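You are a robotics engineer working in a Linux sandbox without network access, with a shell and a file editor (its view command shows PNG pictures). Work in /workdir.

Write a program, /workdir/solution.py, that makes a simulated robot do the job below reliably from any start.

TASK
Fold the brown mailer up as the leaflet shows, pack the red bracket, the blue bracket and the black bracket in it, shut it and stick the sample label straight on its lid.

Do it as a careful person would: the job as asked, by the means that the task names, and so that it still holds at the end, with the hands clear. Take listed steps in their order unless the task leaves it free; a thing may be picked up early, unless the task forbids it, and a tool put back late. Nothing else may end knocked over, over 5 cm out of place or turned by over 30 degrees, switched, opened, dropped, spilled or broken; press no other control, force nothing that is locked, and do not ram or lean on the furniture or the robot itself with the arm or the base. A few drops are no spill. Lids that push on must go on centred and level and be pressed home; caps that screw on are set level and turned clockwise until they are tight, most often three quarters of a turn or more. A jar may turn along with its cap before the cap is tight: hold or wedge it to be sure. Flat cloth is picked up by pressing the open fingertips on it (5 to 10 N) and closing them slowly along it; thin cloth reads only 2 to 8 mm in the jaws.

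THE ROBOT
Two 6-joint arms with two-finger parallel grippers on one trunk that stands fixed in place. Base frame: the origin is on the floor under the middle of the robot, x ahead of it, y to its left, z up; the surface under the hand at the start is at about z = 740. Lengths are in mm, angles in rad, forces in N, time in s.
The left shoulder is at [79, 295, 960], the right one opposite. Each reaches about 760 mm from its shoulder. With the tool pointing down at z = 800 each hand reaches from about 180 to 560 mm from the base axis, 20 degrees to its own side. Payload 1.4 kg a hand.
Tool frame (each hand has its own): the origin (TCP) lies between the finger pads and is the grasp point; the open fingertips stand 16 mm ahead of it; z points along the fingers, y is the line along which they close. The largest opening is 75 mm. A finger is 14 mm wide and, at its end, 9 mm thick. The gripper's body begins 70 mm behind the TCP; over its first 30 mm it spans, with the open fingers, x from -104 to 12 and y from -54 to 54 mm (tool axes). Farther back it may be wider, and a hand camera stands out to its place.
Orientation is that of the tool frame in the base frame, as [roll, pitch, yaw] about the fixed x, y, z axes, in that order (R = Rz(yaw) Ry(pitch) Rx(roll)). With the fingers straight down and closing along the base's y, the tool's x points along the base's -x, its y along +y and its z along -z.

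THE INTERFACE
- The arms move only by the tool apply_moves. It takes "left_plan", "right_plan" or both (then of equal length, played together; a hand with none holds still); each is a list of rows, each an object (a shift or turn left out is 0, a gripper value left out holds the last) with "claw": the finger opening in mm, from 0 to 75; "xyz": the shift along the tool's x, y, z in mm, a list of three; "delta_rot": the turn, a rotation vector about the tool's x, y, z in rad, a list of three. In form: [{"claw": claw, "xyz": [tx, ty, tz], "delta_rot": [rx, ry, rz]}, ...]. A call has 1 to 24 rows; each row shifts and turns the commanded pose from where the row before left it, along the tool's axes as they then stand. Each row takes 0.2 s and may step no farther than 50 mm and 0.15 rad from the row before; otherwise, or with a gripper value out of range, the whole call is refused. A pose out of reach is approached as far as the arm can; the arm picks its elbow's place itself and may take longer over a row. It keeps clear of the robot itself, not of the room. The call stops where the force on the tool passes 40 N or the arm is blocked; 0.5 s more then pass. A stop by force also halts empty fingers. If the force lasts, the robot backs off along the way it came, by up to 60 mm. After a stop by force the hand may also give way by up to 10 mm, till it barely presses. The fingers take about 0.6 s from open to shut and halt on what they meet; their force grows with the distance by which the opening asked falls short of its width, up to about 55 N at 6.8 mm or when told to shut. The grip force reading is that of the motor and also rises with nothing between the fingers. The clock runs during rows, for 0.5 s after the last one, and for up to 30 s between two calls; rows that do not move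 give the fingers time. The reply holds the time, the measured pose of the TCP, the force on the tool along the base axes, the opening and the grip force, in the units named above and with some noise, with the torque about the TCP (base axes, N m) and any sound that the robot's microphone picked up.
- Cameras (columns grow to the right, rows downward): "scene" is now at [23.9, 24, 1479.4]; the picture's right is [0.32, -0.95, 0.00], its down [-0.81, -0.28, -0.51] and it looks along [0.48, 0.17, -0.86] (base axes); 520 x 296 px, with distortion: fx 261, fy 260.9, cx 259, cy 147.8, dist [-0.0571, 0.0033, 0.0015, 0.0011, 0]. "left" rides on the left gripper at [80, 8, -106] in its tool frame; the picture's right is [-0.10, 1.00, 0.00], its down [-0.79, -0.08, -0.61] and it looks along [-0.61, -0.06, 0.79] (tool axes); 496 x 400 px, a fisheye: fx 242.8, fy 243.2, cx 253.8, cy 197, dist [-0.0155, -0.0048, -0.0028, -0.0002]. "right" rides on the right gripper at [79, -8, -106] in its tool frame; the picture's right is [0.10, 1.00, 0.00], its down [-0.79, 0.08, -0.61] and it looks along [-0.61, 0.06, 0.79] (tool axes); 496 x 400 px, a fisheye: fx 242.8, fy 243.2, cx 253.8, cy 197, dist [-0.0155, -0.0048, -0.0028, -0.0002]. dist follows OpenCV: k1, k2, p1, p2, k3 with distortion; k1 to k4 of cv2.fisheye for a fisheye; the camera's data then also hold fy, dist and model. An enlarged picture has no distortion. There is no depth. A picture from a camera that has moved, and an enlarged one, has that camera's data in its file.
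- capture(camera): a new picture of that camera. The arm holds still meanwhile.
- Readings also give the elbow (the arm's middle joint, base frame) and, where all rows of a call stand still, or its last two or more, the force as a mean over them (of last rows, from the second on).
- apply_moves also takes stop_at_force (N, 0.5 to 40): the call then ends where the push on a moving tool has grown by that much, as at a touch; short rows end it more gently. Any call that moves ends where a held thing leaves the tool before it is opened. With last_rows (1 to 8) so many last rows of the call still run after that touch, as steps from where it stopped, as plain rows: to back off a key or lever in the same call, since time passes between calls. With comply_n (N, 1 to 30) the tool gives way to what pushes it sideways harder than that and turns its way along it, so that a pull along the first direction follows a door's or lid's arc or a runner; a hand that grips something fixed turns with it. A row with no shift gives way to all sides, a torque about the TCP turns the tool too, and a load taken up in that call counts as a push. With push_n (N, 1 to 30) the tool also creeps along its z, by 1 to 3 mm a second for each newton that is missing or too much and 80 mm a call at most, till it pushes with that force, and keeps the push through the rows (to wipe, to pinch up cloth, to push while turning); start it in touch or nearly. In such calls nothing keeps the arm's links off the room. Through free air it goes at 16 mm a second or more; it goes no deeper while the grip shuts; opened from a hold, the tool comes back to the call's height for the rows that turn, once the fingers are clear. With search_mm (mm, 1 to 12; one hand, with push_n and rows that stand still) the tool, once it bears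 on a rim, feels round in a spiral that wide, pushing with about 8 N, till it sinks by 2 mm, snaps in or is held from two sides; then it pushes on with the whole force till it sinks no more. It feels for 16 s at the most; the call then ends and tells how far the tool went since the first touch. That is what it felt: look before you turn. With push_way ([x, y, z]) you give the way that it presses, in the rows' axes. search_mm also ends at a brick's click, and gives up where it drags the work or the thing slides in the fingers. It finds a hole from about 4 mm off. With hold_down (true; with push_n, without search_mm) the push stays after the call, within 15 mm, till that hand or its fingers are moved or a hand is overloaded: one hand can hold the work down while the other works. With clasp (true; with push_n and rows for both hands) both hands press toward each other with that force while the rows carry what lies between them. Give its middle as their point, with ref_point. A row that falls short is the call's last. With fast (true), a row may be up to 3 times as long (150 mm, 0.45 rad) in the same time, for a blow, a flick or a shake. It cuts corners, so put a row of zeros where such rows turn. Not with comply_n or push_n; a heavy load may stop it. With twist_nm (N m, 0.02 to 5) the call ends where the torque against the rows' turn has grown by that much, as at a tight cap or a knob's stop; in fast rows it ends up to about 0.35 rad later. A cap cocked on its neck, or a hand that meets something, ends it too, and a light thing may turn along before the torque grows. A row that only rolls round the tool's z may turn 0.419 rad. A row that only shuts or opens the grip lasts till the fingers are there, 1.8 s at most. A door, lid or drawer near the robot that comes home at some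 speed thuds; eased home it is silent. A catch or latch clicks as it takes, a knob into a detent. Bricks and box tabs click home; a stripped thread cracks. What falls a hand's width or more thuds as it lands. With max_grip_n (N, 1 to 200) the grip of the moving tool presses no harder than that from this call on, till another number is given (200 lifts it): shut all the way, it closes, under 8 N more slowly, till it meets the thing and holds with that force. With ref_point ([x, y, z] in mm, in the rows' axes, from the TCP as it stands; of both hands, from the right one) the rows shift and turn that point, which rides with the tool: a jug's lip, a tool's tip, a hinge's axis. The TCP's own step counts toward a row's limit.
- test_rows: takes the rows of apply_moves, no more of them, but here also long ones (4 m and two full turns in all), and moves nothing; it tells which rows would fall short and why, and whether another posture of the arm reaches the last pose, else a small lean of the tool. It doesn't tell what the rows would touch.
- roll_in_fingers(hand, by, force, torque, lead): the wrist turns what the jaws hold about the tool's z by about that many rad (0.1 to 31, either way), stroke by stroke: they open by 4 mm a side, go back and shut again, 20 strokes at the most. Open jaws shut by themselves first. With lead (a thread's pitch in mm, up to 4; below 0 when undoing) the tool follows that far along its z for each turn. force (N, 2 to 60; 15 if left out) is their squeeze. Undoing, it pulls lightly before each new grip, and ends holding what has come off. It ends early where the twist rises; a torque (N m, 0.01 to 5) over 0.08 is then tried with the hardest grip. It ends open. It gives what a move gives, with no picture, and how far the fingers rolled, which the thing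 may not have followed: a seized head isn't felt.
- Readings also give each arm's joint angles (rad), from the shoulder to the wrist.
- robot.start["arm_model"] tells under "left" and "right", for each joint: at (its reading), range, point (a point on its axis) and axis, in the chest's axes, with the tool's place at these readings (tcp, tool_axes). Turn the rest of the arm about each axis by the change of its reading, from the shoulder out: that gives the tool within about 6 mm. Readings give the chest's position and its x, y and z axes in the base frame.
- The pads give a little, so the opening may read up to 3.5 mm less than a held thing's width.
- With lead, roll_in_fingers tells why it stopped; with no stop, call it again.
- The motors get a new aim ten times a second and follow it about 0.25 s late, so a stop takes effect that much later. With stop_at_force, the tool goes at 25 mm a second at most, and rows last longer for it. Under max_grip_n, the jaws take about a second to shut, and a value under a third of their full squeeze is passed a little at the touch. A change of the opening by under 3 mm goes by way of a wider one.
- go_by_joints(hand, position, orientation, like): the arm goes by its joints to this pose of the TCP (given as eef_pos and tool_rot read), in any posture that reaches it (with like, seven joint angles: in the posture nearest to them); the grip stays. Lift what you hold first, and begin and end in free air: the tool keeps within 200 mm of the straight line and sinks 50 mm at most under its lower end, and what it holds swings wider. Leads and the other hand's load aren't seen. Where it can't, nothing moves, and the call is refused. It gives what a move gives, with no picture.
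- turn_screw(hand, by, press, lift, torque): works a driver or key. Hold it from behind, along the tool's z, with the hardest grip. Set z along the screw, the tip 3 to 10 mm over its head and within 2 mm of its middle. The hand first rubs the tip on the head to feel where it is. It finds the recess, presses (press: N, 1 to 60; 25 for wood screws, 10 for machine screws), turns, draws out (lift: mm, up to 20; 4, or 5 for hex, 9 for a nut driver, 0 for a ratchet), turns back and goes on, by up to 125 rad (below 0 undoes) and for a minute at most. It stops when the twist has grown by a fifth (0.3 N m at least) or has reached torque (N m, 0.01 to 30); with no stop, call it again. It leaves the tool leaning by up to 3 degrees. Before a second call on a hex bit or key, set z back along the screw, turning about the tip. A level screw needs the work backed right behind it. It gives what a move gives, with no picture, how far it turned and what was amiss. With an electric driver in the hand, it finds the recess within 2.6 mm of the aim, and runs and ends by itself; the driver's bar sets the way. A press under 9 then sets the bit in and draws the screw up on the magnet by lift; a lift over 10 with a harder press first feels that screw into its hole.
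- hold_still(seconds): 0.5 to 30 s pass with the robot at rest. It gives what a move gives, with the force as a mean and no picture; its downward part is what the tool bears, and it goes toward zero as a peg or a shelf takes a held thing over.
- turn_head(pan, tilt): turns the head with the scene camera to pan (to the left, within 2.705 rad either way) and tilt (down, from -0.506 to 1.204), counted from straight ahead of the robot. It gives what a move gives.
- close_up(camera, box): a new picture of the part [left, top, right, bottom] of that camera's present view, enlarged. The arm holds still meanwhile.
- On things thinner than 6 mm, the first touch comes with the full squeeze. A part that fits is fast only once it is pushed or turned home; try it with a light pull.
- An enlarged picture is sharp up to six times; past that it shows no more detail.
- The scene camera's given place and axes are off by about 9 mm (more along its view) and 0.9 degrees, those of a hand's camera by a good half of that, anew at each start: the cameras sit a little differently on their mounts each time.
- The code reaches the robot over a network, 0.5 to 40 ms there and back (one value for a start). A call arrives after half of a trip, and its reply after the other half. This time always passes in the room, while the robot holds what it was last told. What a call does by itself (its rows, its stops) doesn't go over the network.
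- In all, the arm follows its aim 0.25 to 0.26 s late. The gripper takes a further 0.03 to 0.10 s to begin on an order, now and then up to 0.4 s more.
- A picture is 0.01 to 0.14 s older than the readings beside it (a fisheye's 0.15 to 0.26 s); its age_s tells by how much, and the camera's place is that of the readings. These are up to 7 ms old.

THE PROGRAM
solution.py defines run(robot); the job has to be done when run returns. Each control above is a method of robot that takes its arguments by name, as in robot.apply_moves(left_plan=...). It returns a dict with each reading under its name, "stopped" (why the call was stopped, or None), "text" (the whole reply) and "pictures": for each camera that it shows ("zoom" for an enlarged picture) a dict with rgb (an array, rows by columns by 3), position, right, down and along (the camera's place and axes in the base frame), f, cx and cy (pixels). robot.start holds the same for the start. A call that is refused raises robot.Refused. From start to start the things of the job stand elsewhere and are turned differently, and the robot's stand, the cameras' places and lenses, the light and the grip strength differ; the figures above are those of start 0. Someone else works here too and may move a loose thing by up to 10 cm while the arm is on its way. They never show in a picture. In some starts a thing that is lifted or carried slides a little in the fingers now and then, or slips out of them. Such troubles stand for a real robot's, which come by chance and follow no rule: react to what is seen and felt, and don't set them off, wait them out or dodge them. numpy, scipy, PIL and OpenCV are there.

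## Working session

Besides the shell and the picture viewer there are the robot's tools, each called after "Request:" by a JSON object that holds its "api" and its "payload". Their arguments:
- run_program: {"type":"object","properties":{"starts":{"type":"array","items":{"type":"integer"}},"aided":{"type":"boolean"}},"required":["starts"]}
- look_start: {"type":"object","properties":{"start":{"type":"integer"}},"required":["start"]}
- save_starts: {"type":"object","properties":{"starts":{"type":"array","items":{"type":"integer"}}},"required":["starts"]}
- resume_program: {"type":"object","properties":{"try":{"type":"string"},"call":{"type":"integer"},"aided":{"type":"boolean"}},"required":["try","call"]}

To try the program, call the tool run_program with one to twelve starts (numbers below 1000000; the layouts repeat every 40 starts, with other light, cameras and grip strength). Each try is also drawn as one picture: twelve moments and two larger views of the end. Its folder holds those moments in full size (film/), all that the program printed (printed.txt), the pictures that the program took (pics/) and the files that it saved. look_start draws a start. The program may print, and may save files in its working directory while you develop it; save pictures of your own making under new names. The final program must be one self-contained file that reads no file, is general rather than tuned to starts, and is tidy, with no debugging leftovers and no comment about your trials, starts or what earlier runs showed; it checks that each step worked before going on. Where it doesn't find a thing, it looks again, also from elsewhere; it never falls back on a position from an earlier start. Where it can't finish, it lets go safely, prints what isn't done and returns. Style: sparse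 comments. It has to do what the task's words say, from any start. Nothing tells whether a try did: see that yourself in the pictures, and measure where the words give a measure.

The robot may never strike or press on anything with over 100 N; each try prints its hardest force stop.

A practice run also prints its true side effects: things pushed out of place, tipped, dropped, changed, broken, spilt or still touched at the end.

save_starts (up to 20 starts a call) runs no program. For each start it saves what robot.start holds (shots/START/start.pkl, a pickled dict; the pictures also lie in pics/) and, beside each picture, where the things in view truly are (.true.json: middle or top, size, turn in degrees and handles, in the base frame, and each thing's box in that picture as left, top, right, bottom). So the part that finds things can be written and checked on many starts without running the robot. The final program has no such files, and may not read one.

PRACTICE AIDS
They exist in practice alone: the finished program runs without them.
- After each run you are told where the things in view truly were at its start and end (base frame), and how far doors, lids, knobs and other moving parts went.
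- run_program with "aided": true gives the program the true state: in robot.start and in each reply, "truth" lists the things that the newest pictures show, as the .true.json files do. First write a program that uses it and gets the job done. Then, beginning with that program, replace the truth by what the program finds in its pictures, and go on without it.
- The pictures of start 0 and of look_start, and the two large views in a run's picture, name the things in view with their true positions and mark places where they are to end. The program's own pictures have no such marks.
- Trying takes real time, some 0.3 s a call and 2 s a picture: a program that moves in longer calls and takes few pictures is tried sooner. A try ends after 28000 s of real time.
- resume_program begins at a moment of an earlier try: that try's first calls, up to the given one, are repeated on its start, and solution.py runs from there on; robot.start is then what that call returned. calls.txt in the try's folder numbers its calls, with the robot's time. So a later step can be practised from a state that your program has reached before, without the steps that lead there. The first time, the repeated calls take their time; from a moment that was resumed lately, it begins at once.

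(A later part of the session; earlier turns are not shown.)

```bash
cd /workdir; wc -l src/*; cat src/n_job.py
```

```text
   303 src/a_base.py
   163 src/b_rig.py
   109 src/c_box.py
   147 src/d_see.py
   119 src/e_cal.py
   422 src/f_plan.py
   547 src/g_ways.py
   152 src/h_find.py
   227 src/i_fit.py
   115 src/m_watch.py
   949 src/n_job.py
  3253 total


# ---------------------------------------------------------------- what each stretch of work needs

SLOTS = (-42, 0, 42)

# Where the mailer suits the arms best, if the bench has room for it there.
WALL_PLACE, SIDE_PLACE = flat(450, 190, rad(-128)), flat(430, 115, rad(-90))
LID_PLACE, SHUT_PLACE = flat(400, -20, rad(-95)), flat(400, 0, rad(-110))


class Work(dict):
    """For each hand that may lead: the mailer's shapes and the motions that want room."""

    def __init__(self, usual, **leads):
        super().__init__(leads)
        self.usual = usual


def locked(box, side):
    return box.bent({side + " outer": 90, side + " top": 80, side + " inner": 100, **dict.fromkeys(EARS[side], 90)})


def wall_pin(box, hand):
    return pinning(box, hand, list(product((40, 60, 80, 100, 120), (0, 25))), 62, [{"front": 90}, {"front": 147}], 1.0)


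def base_pin(box, hand):
    xs = (15, 30, 45) if box.angles[hand + " outer"] > 60 else (30, 45, 58, 70)
    return pinning(box, hand, list(product(xs, (-20, -5, 10))), 36, [dict.fromkeys(EARS[other(hand)], 86)], 0.3)


def side_pin(box, hand):
    """Holds the mailer down on one side. A grip on the finished wall is twisted so that it bears the far side down."""
    if box.angles[hand + " inner"] < 85:
        return base_pin(box, hand)
    ways, s = clamping(box, hand), SIDES[hand]
    twist = box.pose @ hinge(vec(s * 90, 0, 0), Y, -s * rad(3)) @ inv(box.pose)
    ways.add(twist @ ways.steps[1][0], ways.grip, push=-13 * Z)
    return ways


def front_work(box):
    box = box.bent({"front": max(box.angles["front"], 52)})
    return Work(WALL_PLACE, left=([box], [wall_pin(box, "right"), sweeping(box, "left")]))


def back_work(box):
    box = box.bent({"front": 84})
    return Work(WALL_PLACE, right=([box, pitched(box, 90, 15), pitched(box, 148, 0)],
                                   [levering(box, "right"), heeling(box, "right"), crushing(box, "left")]))


def side_works(box, side):
    """The stretches that close a side: the ears, raising the flap, and rolling it over."""
    ears = [name for name in EARS[side] if box.angles[name] < 62]
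    tucked, holder = box.bent(dict.fromkeys(ears, 86)), other(side)
    pin, base, roll, curl = side_pin(box, holder), base_pin(box, holder), rolling(tucked, side), curling(tucked, side)
    tucks = [tucking(box.bent(dict.fromkeys(ears[:k], 86)), side, ear) for k, ear in enumerate(ears)]
    stretches = ([pin, *tucks, *[ways.part(-1).helped(pin) for ways in tucks]],
                 [curl, lifting(tucked, side), base, copy(curl).helped(base, slice(4, 11, 3))],
                 [roll, pin, copy(roll).helped(pin, slice(5, None, 4))])
    return [Work(SIDE_PLACE, **{side: ([box], needs)}) for needs in stretches]


def packing_work(box):
    """The mailer must also leave the fingers room at the brackets beside it and under its lid."""
    ways = [moving("right", "", slots(box, x)[0], False, slots(box, x), box.raised(), twists=[0]) for x in SLOTS[::2]]
    return Work(LID_PLACE, right=([box] + [box.moved(box.pose @ frame(p=vec(x, -20, -30))) for x in (-20, 20)], ways))


def flap_work(box):
    work = Work(LID_PLACE)
    for holder in [hand for hand in HANDS if box.angles[hand + " wing"] < 20] or HANDS:
        first, second = other(holder) + " wing", holder + " wing"
        pinched = box.bent({first: 172})
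        tucked = pinched.bent({"tuck": 53})
        needs = [(second, holding(box, holder)), (first, bending(box, other(holder), first)),
                 (None, folding(box.bent({first: 35}), other(holder))), ("tuck", bending(pinched, holder, "tuck")),
                 (second, bending(tucked, holder, second)), (None, folding(tucked.bent({second: 35}), holder))]
        work[holder] = [box], [ways for name, ways in needs if box.angles.get(name, 0) < 20]
    return work


def shutting_work(box):
    if box.angles["tuck"] < 30:
        box = box.bent({"lid": 22, "tuck": 53, "left wing": 103, "right wing": 103})
    stops = {hand: backing(box, other(hand)) for hand in HANDS}
    return Work(SHUT_PLACE, **{hand: ([box], [stop, shutting(box, hand).helped(stop, slice(1, None, 3))])
                               for hand, stop in stops.items()})


def closed(box):
    return box.bent({"back": 84, "lid": 97, "tuck": 88, "left wing": 90, "right wing": 90})


# ---------------------------------------------------------------- the job

class Job(Watch):
    def __init__(self, robot):
        super().__init__(robot)
        self.packed, self.shunned, self.pressed, self.labelled = {}, [], False, False
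        self.tabs, self.resets, self.shuttings, self.laid = dict.fromkeys(SIDES, 0), [], 0, None

    @property
    def troubles(self):
        return Failed, self.rig.robot.Refused, ValueError, IndexError

    # ------------------------------------------------------------ moving about

    def travel(self, hand, pose, claw, but=(), high=False):
        rig, arm = self.rig, self.rig[hand]
        if arm.astray:
            rig.jump(hand, arm.pose)
        poses, room = route(arm, self.bench, pose, claw, self.box.cloud(), posture(rig[other(hand)]), but, high)
        if room < -16:
            raise Cramped("the %s hand has no free way" % hand)
        rig.go(hand, list(zip(poses, [arm.claw] * min(2, len(poses) - 1) + [claw] * len(poses))), 45, 0.14)
        rig.settle(hand)

    def park(self, *hands):
        for hand in hands[:-1]:
            with suppress(Cramped):
                self.park(hand)
        for hand in hands[::-1]:
            arm = self.rig[hand]
            if gap(arm.aim, home_pose(arm))[0] > 5:
                self.travel(hand, home_pose(arm), arm.claw)

    def choose(self, choices, mate=None, near=None):
        for ways in choices:
            ways.choose(self.rig, self.bench, posture(self.rig[other(ways.hand)]) if mate is None else mate, near)
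        return max(choices, key=lambda ways: ways.score)

    def postures(self, ways):
        return postures(self.rig[ways.hand], ways.choose(self.rig, self.bench).legs)

    @contextmanager
    def as_if(self, held):
        """For the time that a hand holds the mailer in another shape than it rests in."""
        box, self.box = self.box, held
        try:
            yield box
        finally:
            self.box = box

    def approach(self, make, mate=None, look=None):
        """Goes to the start of the best of the ways that make() offers, and plans anew on what it sees from there."""
        ways = self.choose(make(), mate)
        for _ in range(4):
            if ways.room < -7:
                raise Cramped("the %s hand has no room" % ways.hand)
            hand, (start, claw, _) = ways.hand, ways.legs[0]
            self.travel(hand, start, claw, ways.but)
            (look or self.observe)(hand)
            ways = self.choose(make(), mate, start)
            if ways.hand != hand:
                self.park(hand)
            elif ways.room >= -7 and max(np.divide(gap(self.rig[hand].aim, ways.legs[0][0]), (22, 0.3))) < 1:
                self.rig.go(hand, ways.legs[0], 12, 0.1, 0)
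                return ways
        raise Failed("the work won't lie still")

    def enter(self, hand, leg):
        self.rig.go(hand, leg, 8)
        self.rig.settle(hand)

    def take(self, hand, leg, what, claw=0):
        self.enter(hand, leg)
        self.rig.go(hand, leg)
        self.rig.grip(hand, claw)
        if self.rig[hand].width < claw + 1:
            raise Failed("the fingers missed the " + what)

    def drop(self, hand, claw, distance):
        self.rig.grip(hand, claw)
        self.rig.go(hand, backed(self.rig[hand].aim, distance), 12, rest=0)

    def pin(self, make, mate):
        ways = self.approach(lambda: [make()], mate)
        (pose, claw, _), (held, grip, push) = ways.legs[1], ways.legs[-1]
        self.enter(ways.hand, backed(pose, 12))
        self.rig.go(ways.hand, pose, 4, rest=0)
        if grip < claw:
            self.rig.grip(ways.hand, grip)
        self.rig.press(ways.hand, (held, grip, 1.25 * push))
        return ways.legs

    def unpin(self, hand, legs):
        self.rig.go(hand, legs[1][0], 15, rest=0)
        self.rig.grip(hand, legs[1][1], 0)
        self.rig.go(hand, legs[0][0], 15, rest=0)

    def back_off(self, hand, claw):
        rig, arm = self.rig, self.rig[hand]
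        arm.contact = TIP
        if gap(arm.aim, home_pose(arm))[0] > 5:
            if arm.astray:
                rig.jump(hand, arm.pose)
            rig.go(hand, arm.pose, 15, rest=0)
            rig.grip(hand, max(arm.claw or arm.width + 12, claw))
            for _ in range(2):
                rig.go(hand, backed(arm.aim, 25), 12, rest=0)

    def withdraw(self):
        """Lets go of everything and takes both hands away; wide open, if the mailer comes along."""
        for claw in (24, 75):
            for hand in HANDS:
                with suppress(*self.troubles):
                    self.back_off(hand, claw)
            with suppress(Lost):
                self.observe()
                break
        for hand, arm in self.rig.arms.items():
            try:
                self.park(hand)
            except self.troubles:
                with suppress(*self.troubles):
                    self.rig.jump(hand, home_pose(arm))

    def seek(self, what, spot):
        """Spots a thing with the hands out of the way; failing that, from the hands over the bench."""
        self.park(*HANDS)
        if spot():
            return
        for y, hand in product((300, 120), HANDS[::-1]):
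            with suppress(Cramped):
                self.travel(hand, frame(attitude(180, 0, 22), (410, self.rig[hand].side * y, 1000)), 75)
            seen = spot(wide=hand)
            self.park(hand)
            if seen:
                return
        raise Failed("the %s isn't to be seen" % what)

    def watching(self, what, spot):
        """A look at a thing from a hand near it. Once it has been sought, it may be hidden by the hand."""
        sought = []

        def look(hand):
            if not spot(hand, "scene", wide=None) and not sought:
                sought.append(hand)
                self.seek(what, spot)
        return look

    # ------------------------------------------------------------ getting ready

    def survey(self, hand, count=9):
        """Sights of the flat blank from a hand's camera in many postures. Also notes where it sees its fingertips."""
        rig, eye, sights, lights = self.rig, self.rig.eyes[hand], [], []
        for pose in survey_poses(rig[hand], eye, self.bench, self.box.pose, count):
            try:
                self.travel(hand, pose, 75)
            except Failed:
                continue
            rig.wait(0.6)
            view = rig.look(hand)
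            sight = sight_blank(view, self.box.pose)
            if sight:
                sights.append(dict(sight, pic=view.raw, camera=hand, q=rig[hand].q.copy()))
            lights.append(view.light)
        self.park(hand)
        if lights:
            light = np.percentile(lights, 70, axis=0).astype(np.float32)
            eye.tips = [find_tip(eye.pic, light, project(eye.pic, eye.nominal, tip)) for tip in TIPS]
        return sights

    def get_ready(self):
        """Finds everything, and learns how the arms and cameras truly sit by looking at the flat blank."""
        rig = self.rig
        rig.call("turn_head", pan=0.1, tilt=1.035)
        for hand in HANDS:
            rig.jump(hand, home_pose(rig[hand]))
        view = rig.look("scene")
        rig.eyes["scene"].pic = {k: v for k, v in view.raw.items() if k != "rgb"}
        self.bench, placings, hands = find_bench(view), [], list(HANDS)
        self.spot_label()
        for _ in range(5):
            self.box = Box(find_blank(rig.look("scene"))[0])
            before = sight_from_head(rig, self.box.pose)
            sights = self.survey(hands[0])
            after = sight_from_head(rig, self.box.pose)
            if before and after and len(sights) > 4 and gap(before[0]["cam"], after[0]["cam"])[0] < 12:
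                if placings and distances(self.box.pose, placings[-1][0]) < 12:
                    placings[-1][1].extend(sights)
                else:
                    placings.append((self.box.pose, before + sights))
                hands.pop(0)
            if not hands:
                break
        else:
            raise Failed("the flat mailer isn't to be seen well")
        self.box = Box(adjust(rig, placings)[0][-1])
        self.bench = find_bench(rig.look("scene"))
        self.seek("label", self.spot_label)
        for colour in BRACKETS:
            self.seek(colour + " bracket", partial(self.spot, colour))

    # ------------------------------------------------------------ making room

    def rate(self, bench, works, places, floor):
        room = np.full(len(places), 99.0)
        for work in works:
            k = np.flatnonzero(room > floor)
            if len(k):
                rooms = [rate_places(self.rig, bench, places[k], *needs, floor) for needs in work.values()]
                room[k] = np.minimum(room[k], np.max(rooms, 0))
        return room - self.dislike(places)

    def dislike(self, places):
        """A mark against places near those where the work has proved cramped."""
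        return sum(12 * np.exp(-(distances(places, pose) / 40) ** 2) for pose in self.shunned)

    def search(self, bench, works, floor, effort=8):
        """The best place that the mailer can be slid to for these stretches of work, and the room there."""
        def worth(room):
            return np.minimum(room, 13) + np.minimum(room - 4, 0)

        def oddness(places):
            return np.hypot(distances(places, works[0].usual), 60) / 18

        here = self.box.pose
        best = (self.rate(bench, works, here[None], floor)[0], here)
        top = worth(best[0]) - oddness(here) if best[0] > floor else -99
        cost = 4 + oddness(PLACES) + distances(PLACES, here) / 400
        for chunk in np.split(np.argsort(cost), 30 * 2 ** np.arange(7))[:effort]:
            least = top + cost[chunk[0]]
            if least >= 13:
                break
            room = self.rate(bench, works, PLACES[chunk], max(floor, least, min(least / 2 + 2, 4)))
            for k in np.argsort(cost[chunk] - worth(room))[:4]:
                if room[k] > floor and worth(room[k]) - cost[chunk[k]] > top:
                    missed = self.rate(bench, works, PLACES[chunk[k]] @ MISSES, -12).min()
                    left = min(room[k], max(missed + 6, room[k] - 10)) + min(slide(bench, self.box, PLACES[chunk[k]])[1], 0)
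                    if worth(left) - cost[chunk[k]] > top:
                        top, best = worth(left) - cost[chunk[k]], (left, PLACES[chunk[k]])
        return best

    def find_place(self, works, wishes=()):
< truncated lines 352-653 >
...s, shift, before = ways.hand, ways.legs, np.eye(4), self.box.pose
        self.take(hand, legs[1], colour + " bracket")
        try:
            rig.go(hand, legs[2][0], 12)
            self.travel(hand, legs[3][0], 0, ways.but)
            if rig[hand].width > 1 and self.in_box(ways.ends[ways.way]):
                self.observe(hand)
                shift = self.box.pose @ inv(before)
                self.travel(hand, shift @ legs[3][0], 0, ways.but)
            if rig[hand].width < 1:
                raise Failed("the %s bracket has slipped out of the fingers" % colour)
        except Failed:
            if rig[hand].width > 1:
                self.travel(hand, legs[2][0], 0, ways.but)
                rig.go(hand, legs[1][0], 8)
            raise
        self.enter(hand, shifted(shift @ legs[4][0], Z * 8))
        rig.go(hand, shift @ legs[4][0], 4)
        rig.grip(hand, max(legs[4][1], rig[hand].width + 12))
        rig.go(hand, shift @ legs[5][0], 12, rest=0)
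        self.place_bracket(colour, shift @ ways.ends[ways.way], self.lies[colour])
        self.park(hand)
        self.observe()
        self.spot(colour, "scene")

    def shelve(self, colour):
        """Sets a bracket aside to the right, within easy reach."""
        spots = np.array([flat(x, y, rad(yaw)) for x in range(260, 521, 20) for y in range(-420, -59, 20) for yaw in (-90, -50)])
        corners = spread(spots, cuboid((-12, 12), (-33, 33), [30]))
        free = np.min([self.bench.distance(corners, but=[colour]), corners[..., 0].min(1) - self.bench.front + 20,
                       np.linalg.norm(spots[:, None, :3, 3] - self.box.cloud()[::5], axis=-1).min(1) - 40], 0)
        worth = np.minimum(free, 45) - spots[:, 1, 3] / 8 - np.abs(spots[:, 0, 3] - 380) / 12 - 99 * (free < 22)
        spots = spots[np.argsort(-worth)[:6]]
        self.carry(colour, lambda: np.r_[spots, spots @ flat(0, 0, np.pi, 0)])

    def pack(self, colour):
        for name in list(self.brackets):
            self.spot(name, "scene")
        if not self.in_box(self.brackets[colour]):
            if not self.packed:
                self.make_room(packing_work(self.box), [flap_work(self.box)])
            try:
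                self.carry(colour, self.free_slots)
            except Cramped:
                self.withdraw()
                self.shelve(colour)
        if self.in_box(self.brackets[colour]):
            self.stow(colour)

    def free_slots(self):
        return slots(self.box, max(SLOTS, key=lambda x: min([34] + [abs(x - taken) for taken in self.packed.values()])))

    def stow(self, colour):
        """A bracket in the mailer counts as packed once it is clear of where the flaps will go, or has been set anew."""
        corners = at(inv(self.box.pose) @ self.brackets[colour], np.vstack(BRACKET[self.lies[colour]]))
        if (corners[:, 1].min() < -48 or np.abs(corners[:, 0]).max() > 72) and self.resets.count(colour) < 2:
            self.resets.append(colour)
            self.carry(colour, self.free_slots)
        else:
            self.packed[colour] = corners[:, 0].mean()
            del self.brackets[colour]

    # ------------------------------------------------------------ the lid

    def bend(self, hand, name):
        legs = self.approach(lambda: [bending(self.box, hand, name)]).legs
        self.take(hand, legs[1], name)
        self.rig.go(hand, legs[2:6 if name == "tuck" else 5], 5, 0.08, 3)
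        if name == "tuck":
            self.rig.wait(4)
        self.rig.go(hand, legs[6 if name == "tuck" else 5:-2], 5, 0.08, 0)
        self.drop(hand, 30, 50)
        self.expect({name: 53 if name == "tuck" else 35})
        self.observe(hand)

    def fold_wing(self, hand, pinching):
        """Ends with the wing pinched against the lid. The other hand, if it holds on, takes up the push."""
        rig, name, holder = self.rig, hand + " wing", other(hand)
        if self.box.angles[name] < 20:
            self.bend(hand, name)
        legs = self.approach(lambda: [folding(self.box, hand)]).legs
        hold, claw, share = rig[holder].aim, rig[holder].claw, rig[holder].claw == 0
        self.enter(hand, legs[1])
        pinching.append(hand)
        rig.move(5, 0.1, 1, **{hand: legs[2:-1], holder: [(hold, claw, -leg[2] * share) for leg in legs[2:-1]]})
        rig.move(3, 0.1, 2, **{hand: legs[-1], holder: hold})
        rig.wait(6)
        self.expect({name: 170 if rig[hand].width < 12 else 100}, 8)

    def let_go(self, hand):
        arm = self.rig[hand]
        self.expect({hand + " wing": 103})
        self.rig.go(hand, (shifted(arm.aim, self.box.frame("lid")[:3, 2] * 27), 75), 5, rest=0)
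        self.rig.go(hand, backed(arm.aim, 70), 10, rest=0)

    def tip_lid(self, hand):
        rig, legs = self.rig, self.choose([tipping(self.box, hand, self.rig[hand].aim[None])]).legs
        poses = np.array([leg[0] for leg in legs[:4]])
        count = int(np.cumprod(leeway(rig[hand], self.bench, poses, 6) > 0).sum())
        if count > 2:
            rig.go(hand, legs[1:count], 5, rest=2)
            rig.wait(4)
            rig.go(hand, legs[4 if count == 4 else 1][0], 5, rest=0)
            self.expect({"lid": 25 if count == 4 else 15})

    def tow(self, hand):
        """The hand that pinches the lid slides the mailer to where it can be shut."""
        self.observe()
        arm, grip = self.rig[hand], Ways(hand)
        for distance in (0, 70):
            grip.add(backed(arm.aim[None], distance), 75)
        work = shutting_work(self.box.bent({hand + " wing": 103}))
        for _, needs in work.values():
            needs.insert(0, grip)
        path = slide(self.bench, self.box, self.find_place([work], [self.label_work()]))[0]
        poses = path @ inv(self.box.pose) @ arm.aim
        free = leeway(arm, self.bench, poses, 6, posture(self.rig[other(hand)]))
        count = int(np.cumprod(free > min(free[0], 4) - 4).sum())
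        self.rig.go(hand, list(poses[:count]), 10, 0.06)
        self.box = self.box.moved(path[count - 1])

    def fold_flaps(self):
        holder = self.make_room(flap_work(self.box))
        worker, pinching, holds = other(holder), [], self.box.angles[holder + " wing"] < 20
        if holds:
            legs = self.approach(lambda: [holding(self.box, holder)], self.postures(folding(self.box, worker))).legs
            self.take(holder, legs[1], "lid")
        try:
            self.fold_wing(worker, pinching)
            if holds:
                self.drop(holder, 30, 70)
            if self.box.angles["tuck"] < 40:
                self.bend(holder, "tuck")
            self.fold_wing(holder, pinching)
            self.let_go(pinching.pop(0))
            self.park(worker)
            if self.box.angles["lid"] < 12:
                self.tip_lid(holder)
            self.tow(holder)
        finally:
            for hand in pinching:
                self.let_go(hand)

    def shutting_hand(self):
        """The mailer is moved only if it must be, for its tipped lid leaves few grips."""
        work = shutting_work(self.box)
        rooms = {hand: needs[-1].choose(self.rig, self.bench).room for hand, (_, needs) in work.items()}
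        hand = max(rooms, key=rooms.get)
        if rooms[hand] - self.dislike(self.box.pose) > -4:
            return hand
        try:
            return self.make_room(work)
        except Cramped:
            self.withdraw()
            return hand

    def shut(self):
        rig, hand = self.rig, self.shutting_hand()
        stop, deeper = other(hand), min(4 * self.shuttings, 12)
        mate = self.postures(shutting(self.box, hand).helped(backing(self.box, stop)))
        ways = self.approach(lambda: [backing(self.box, stop)], mate)
        pose, claw, ahead = *ways.legs[1][:2], -self.box.pose[:3, 1]
        self.enter(stop, shifted(pose, Z * 5 - ahead * 5))
        pose = shifted(pose, ahead * 7)
        rig.go(stop, [shifted(pose, Z * 4), pose], 4)
        rig.press(stop, (pose, claw, -15 * Z))
        self.box = self.box.moved(shifted(self.box.pose, ahead * 5))
        legs = self.approach(lambda: [shutting(self.box, hand, ways.lines[ways.way], deeper)]).legs
        self.enter(hand, legs[1])
        self.shuttings += 1
        self.expect({"lid": 170 - self.box.angles["back"], "tuck": 90}, 40)
        rig.go(hand, legs[2:5], 5, rest=2)
        rig.go(hand, legs[5:8], 3, rest=2)
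        rig.go(hand, legs[8:10], 3, rest=3)
        rig.go(hand, [legs[9][0], legs[10]], 6, rest=0)
        clear = shifted(pose, Z * 5 - ahead * 15)
        rig.go(stop, [pose, clear, backed(clear, 40)], 8, rest=0)
        self.observe(hand)

    def press_lid(self):
        rig, ways = self.rig, self.approach(lambda: [pressing(self.box, hand) for hand in HANDS])
        self.enter(ways.hand, ways.legs[1])
        rig.go(ways.hand, ways.legs[2:4], 4, rest=2)
        rig.wait(6)
        rig.go(ways.hand, ways.legs[4:], 8, rest=0)
        self.expect({"lid": 181 - self.box.angles["back"]}, 10)
        self.pressed = True

    # ------------------------------------------------------------ the label

    def label_work(self):
        box, work = closed(self.box), Work(SHUT_PLACE)
        for hand, (k, place) in product(HANDS, enumerate(label_places(box))):
            ways = labelling(box, hand, self.label, place)
            picks = [(poses, claw, NOTHING, *more) for poses, claw, _, *more in ways.steps[:4]]
            good = ways.rooms(self.rig[hand], self.bench, None, picks) > 2
            if good.any():
                ways.steps = [(poses[good], *more) for poses, *more in ways.steps[4:]]
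                work["%s %d" % (hand, k)] = [box], [ways]
        return work or shutting_work(self.box)

    def lay_label(self):
        """The label clings to the lower finger, so the other hand holds its far end down while that finger draws out."""
        def make():
            return [labelling(self.box, hand, self.label, place) for hand in HANDS for place in label_places(self.box)]

        rig, ways = self.rig, self.approach(make, look=self.watching("label", self.spot_label))
        hand, helper, legs = ways.hand, other(ways.hand), ways.legs
        self.enter(hand, legs[1])
        rig.go(hand, legs[1])
        rig.grip(hand, 0, 2)
        rig.go(hand, legs[2:4], 5)
        self.travel(hand, legs[4][0], 0, ways.but, True)
        if self.sight_label("scene", self.label[:3, 3]) is not None:
            raise Failed("the label has stayed on its feeder")
        self.laid = inv(self.box.pose) @ ways.place
        rig.go(hand, legs[5], 5, rest=2)
        fingers, mate = at(rig[hand].pose, hand_points(14)), postures(rig[hand], legs[5:])
        dab = self.approach(lambda: [dabbing(helper, ways.place, [FAR_END], fingers)], mate, lambda _: None).legs
        rig.go(helper, [dab[1], (dab[1][0], 0, -6 * Z)], 5, rest=2)
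        rig.go(hand, legs[6], 3, rest=2)
        rig.go(hand, legs[7:9], 4, rest=2)
        rig.go(hand, legs[9], 12, rest=0)
        rig.go(helper, [dab[1][0], dab[0], shifted(dab[0][0], Z * 20)], rest=0)
        self.park(hand, helper)

    def smooth_label(self):
        rig, place = self.rig, self.box.pose @ self.laid
        spots = [(0, 6), (0, -12), (0, -30), (-20, -30), (20, -30), (20, 28), (-20, 28)]
        ways = self.approach(lambda: [dabbing(hand, place, spots) for hand in HANDS], look=lambda _: None)
        for above, (pose, _, _) in zip(ways.legs[::2], ways.legs[1::2]):
            rig.go(ways.hand, [above, pose, (pose, 0, -5 * Z)], 8, rest=2)
            rig.go(ways.hand, [pose, above], 8, rest=0)
        self.park(ways.hand)
        self.observe()
        if self.label_on_lid() is None:
            raise Failed("the label isn't to be seen on the lid")
        self.labelled = True

    # ------------------------------------------------------------ the whole

    def pending(self):
        """The next thing to do, in words, and the step that does it."""
        angles = self.box.angles
        if not self.locked and max(angles[name] for names in EARS.values() for name in names) < 40:
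            if angles["front"] < 42:
                return "raise the front wall", self.lift_front
            if angles["front"] < 79:
                return "set the front wall upright", self.set_front
            if angles["back"] < 79:
                return "set the back wall upright", self.set_back
        for side in SIDES:
            if side not in self.locked:
                raised = angles[side + " outer"] > 20
                if min(angles[name] for name in EARS[side]) < (45 if raised else 58) and not self.rolled(side):
                    return "tuck the %s ears in" % side, partial(self.tuck_ears, side)
                if not raised or self.furled(side):
                    return "raise the %s flap" % side, partial(self.raise_flap, side)
                return "roll the %s wall over" % side, partial(self.close_side, side)
        if self.brackets:
            colour = min(self.brackets, key=lambda c: (not self.in_box(self.brackets[c]), self.brackets[c][0, 3]))
            return "pack the %s bracket" % colour, partial(self.pack, colour)
        if angles["back"] + angles["lid"] < 155:
            if angles["lid"] < 45 and (min(angles["left wing"], angles["right wing"]) < 84 or angles["tuck"] < 35):
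                return "fold the wings and the tuck", self.fold_flaps
            return "shut the lid", self.shut
        if not self.pressed or angles["back"] + angles["lid"] < 176:
            return "press the lid home", self.press_lid
        if self.laid is None:
            return "lay the label on the lid", self.lay_label
        if not self.labelled:
            return "press the label on", self.smooth_label
        return None, None

    def undone(self):
        stages = {"fold the mailer up": len(self.locked) == 2, "pack the brackets": len(self.packed) == len(BRACKETS),
                  "shut the lid": self.pressed, "stick the label on": self.labelled}
        return [what for what, done in stages.items() if not done]

    def work(self):
        tries = {}
        while True:
            what, step = self.pending()
            tries[what] = tries.get(what, 0) + 1
            if what is None:
                return
            if tries[what] > 12:
                raise Failed("couldn't " + what)
            try:
                step()
                self.park(*HANDS)
            except self.troubles as trouble:
                print("While trying to %s: %s" % (what, trouble))
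                if isinstance(trouble, Cramped):
                    self.shunned.append(self.box.pose)
                self.doubt = dict.fromkeys(self.box.angles, 25)
                self.withdraw()
            self.observe()


def run(robot):
    job = Job(robot)
    try:
        job.get_ready()
        job.observe()
        job.work()
    except job.troubles as trouble:
        print("Giving up: %s. Not done: %s." % (trouble, ", ".join(job.undone())))
        if job.box:
            job.withdraw()
```

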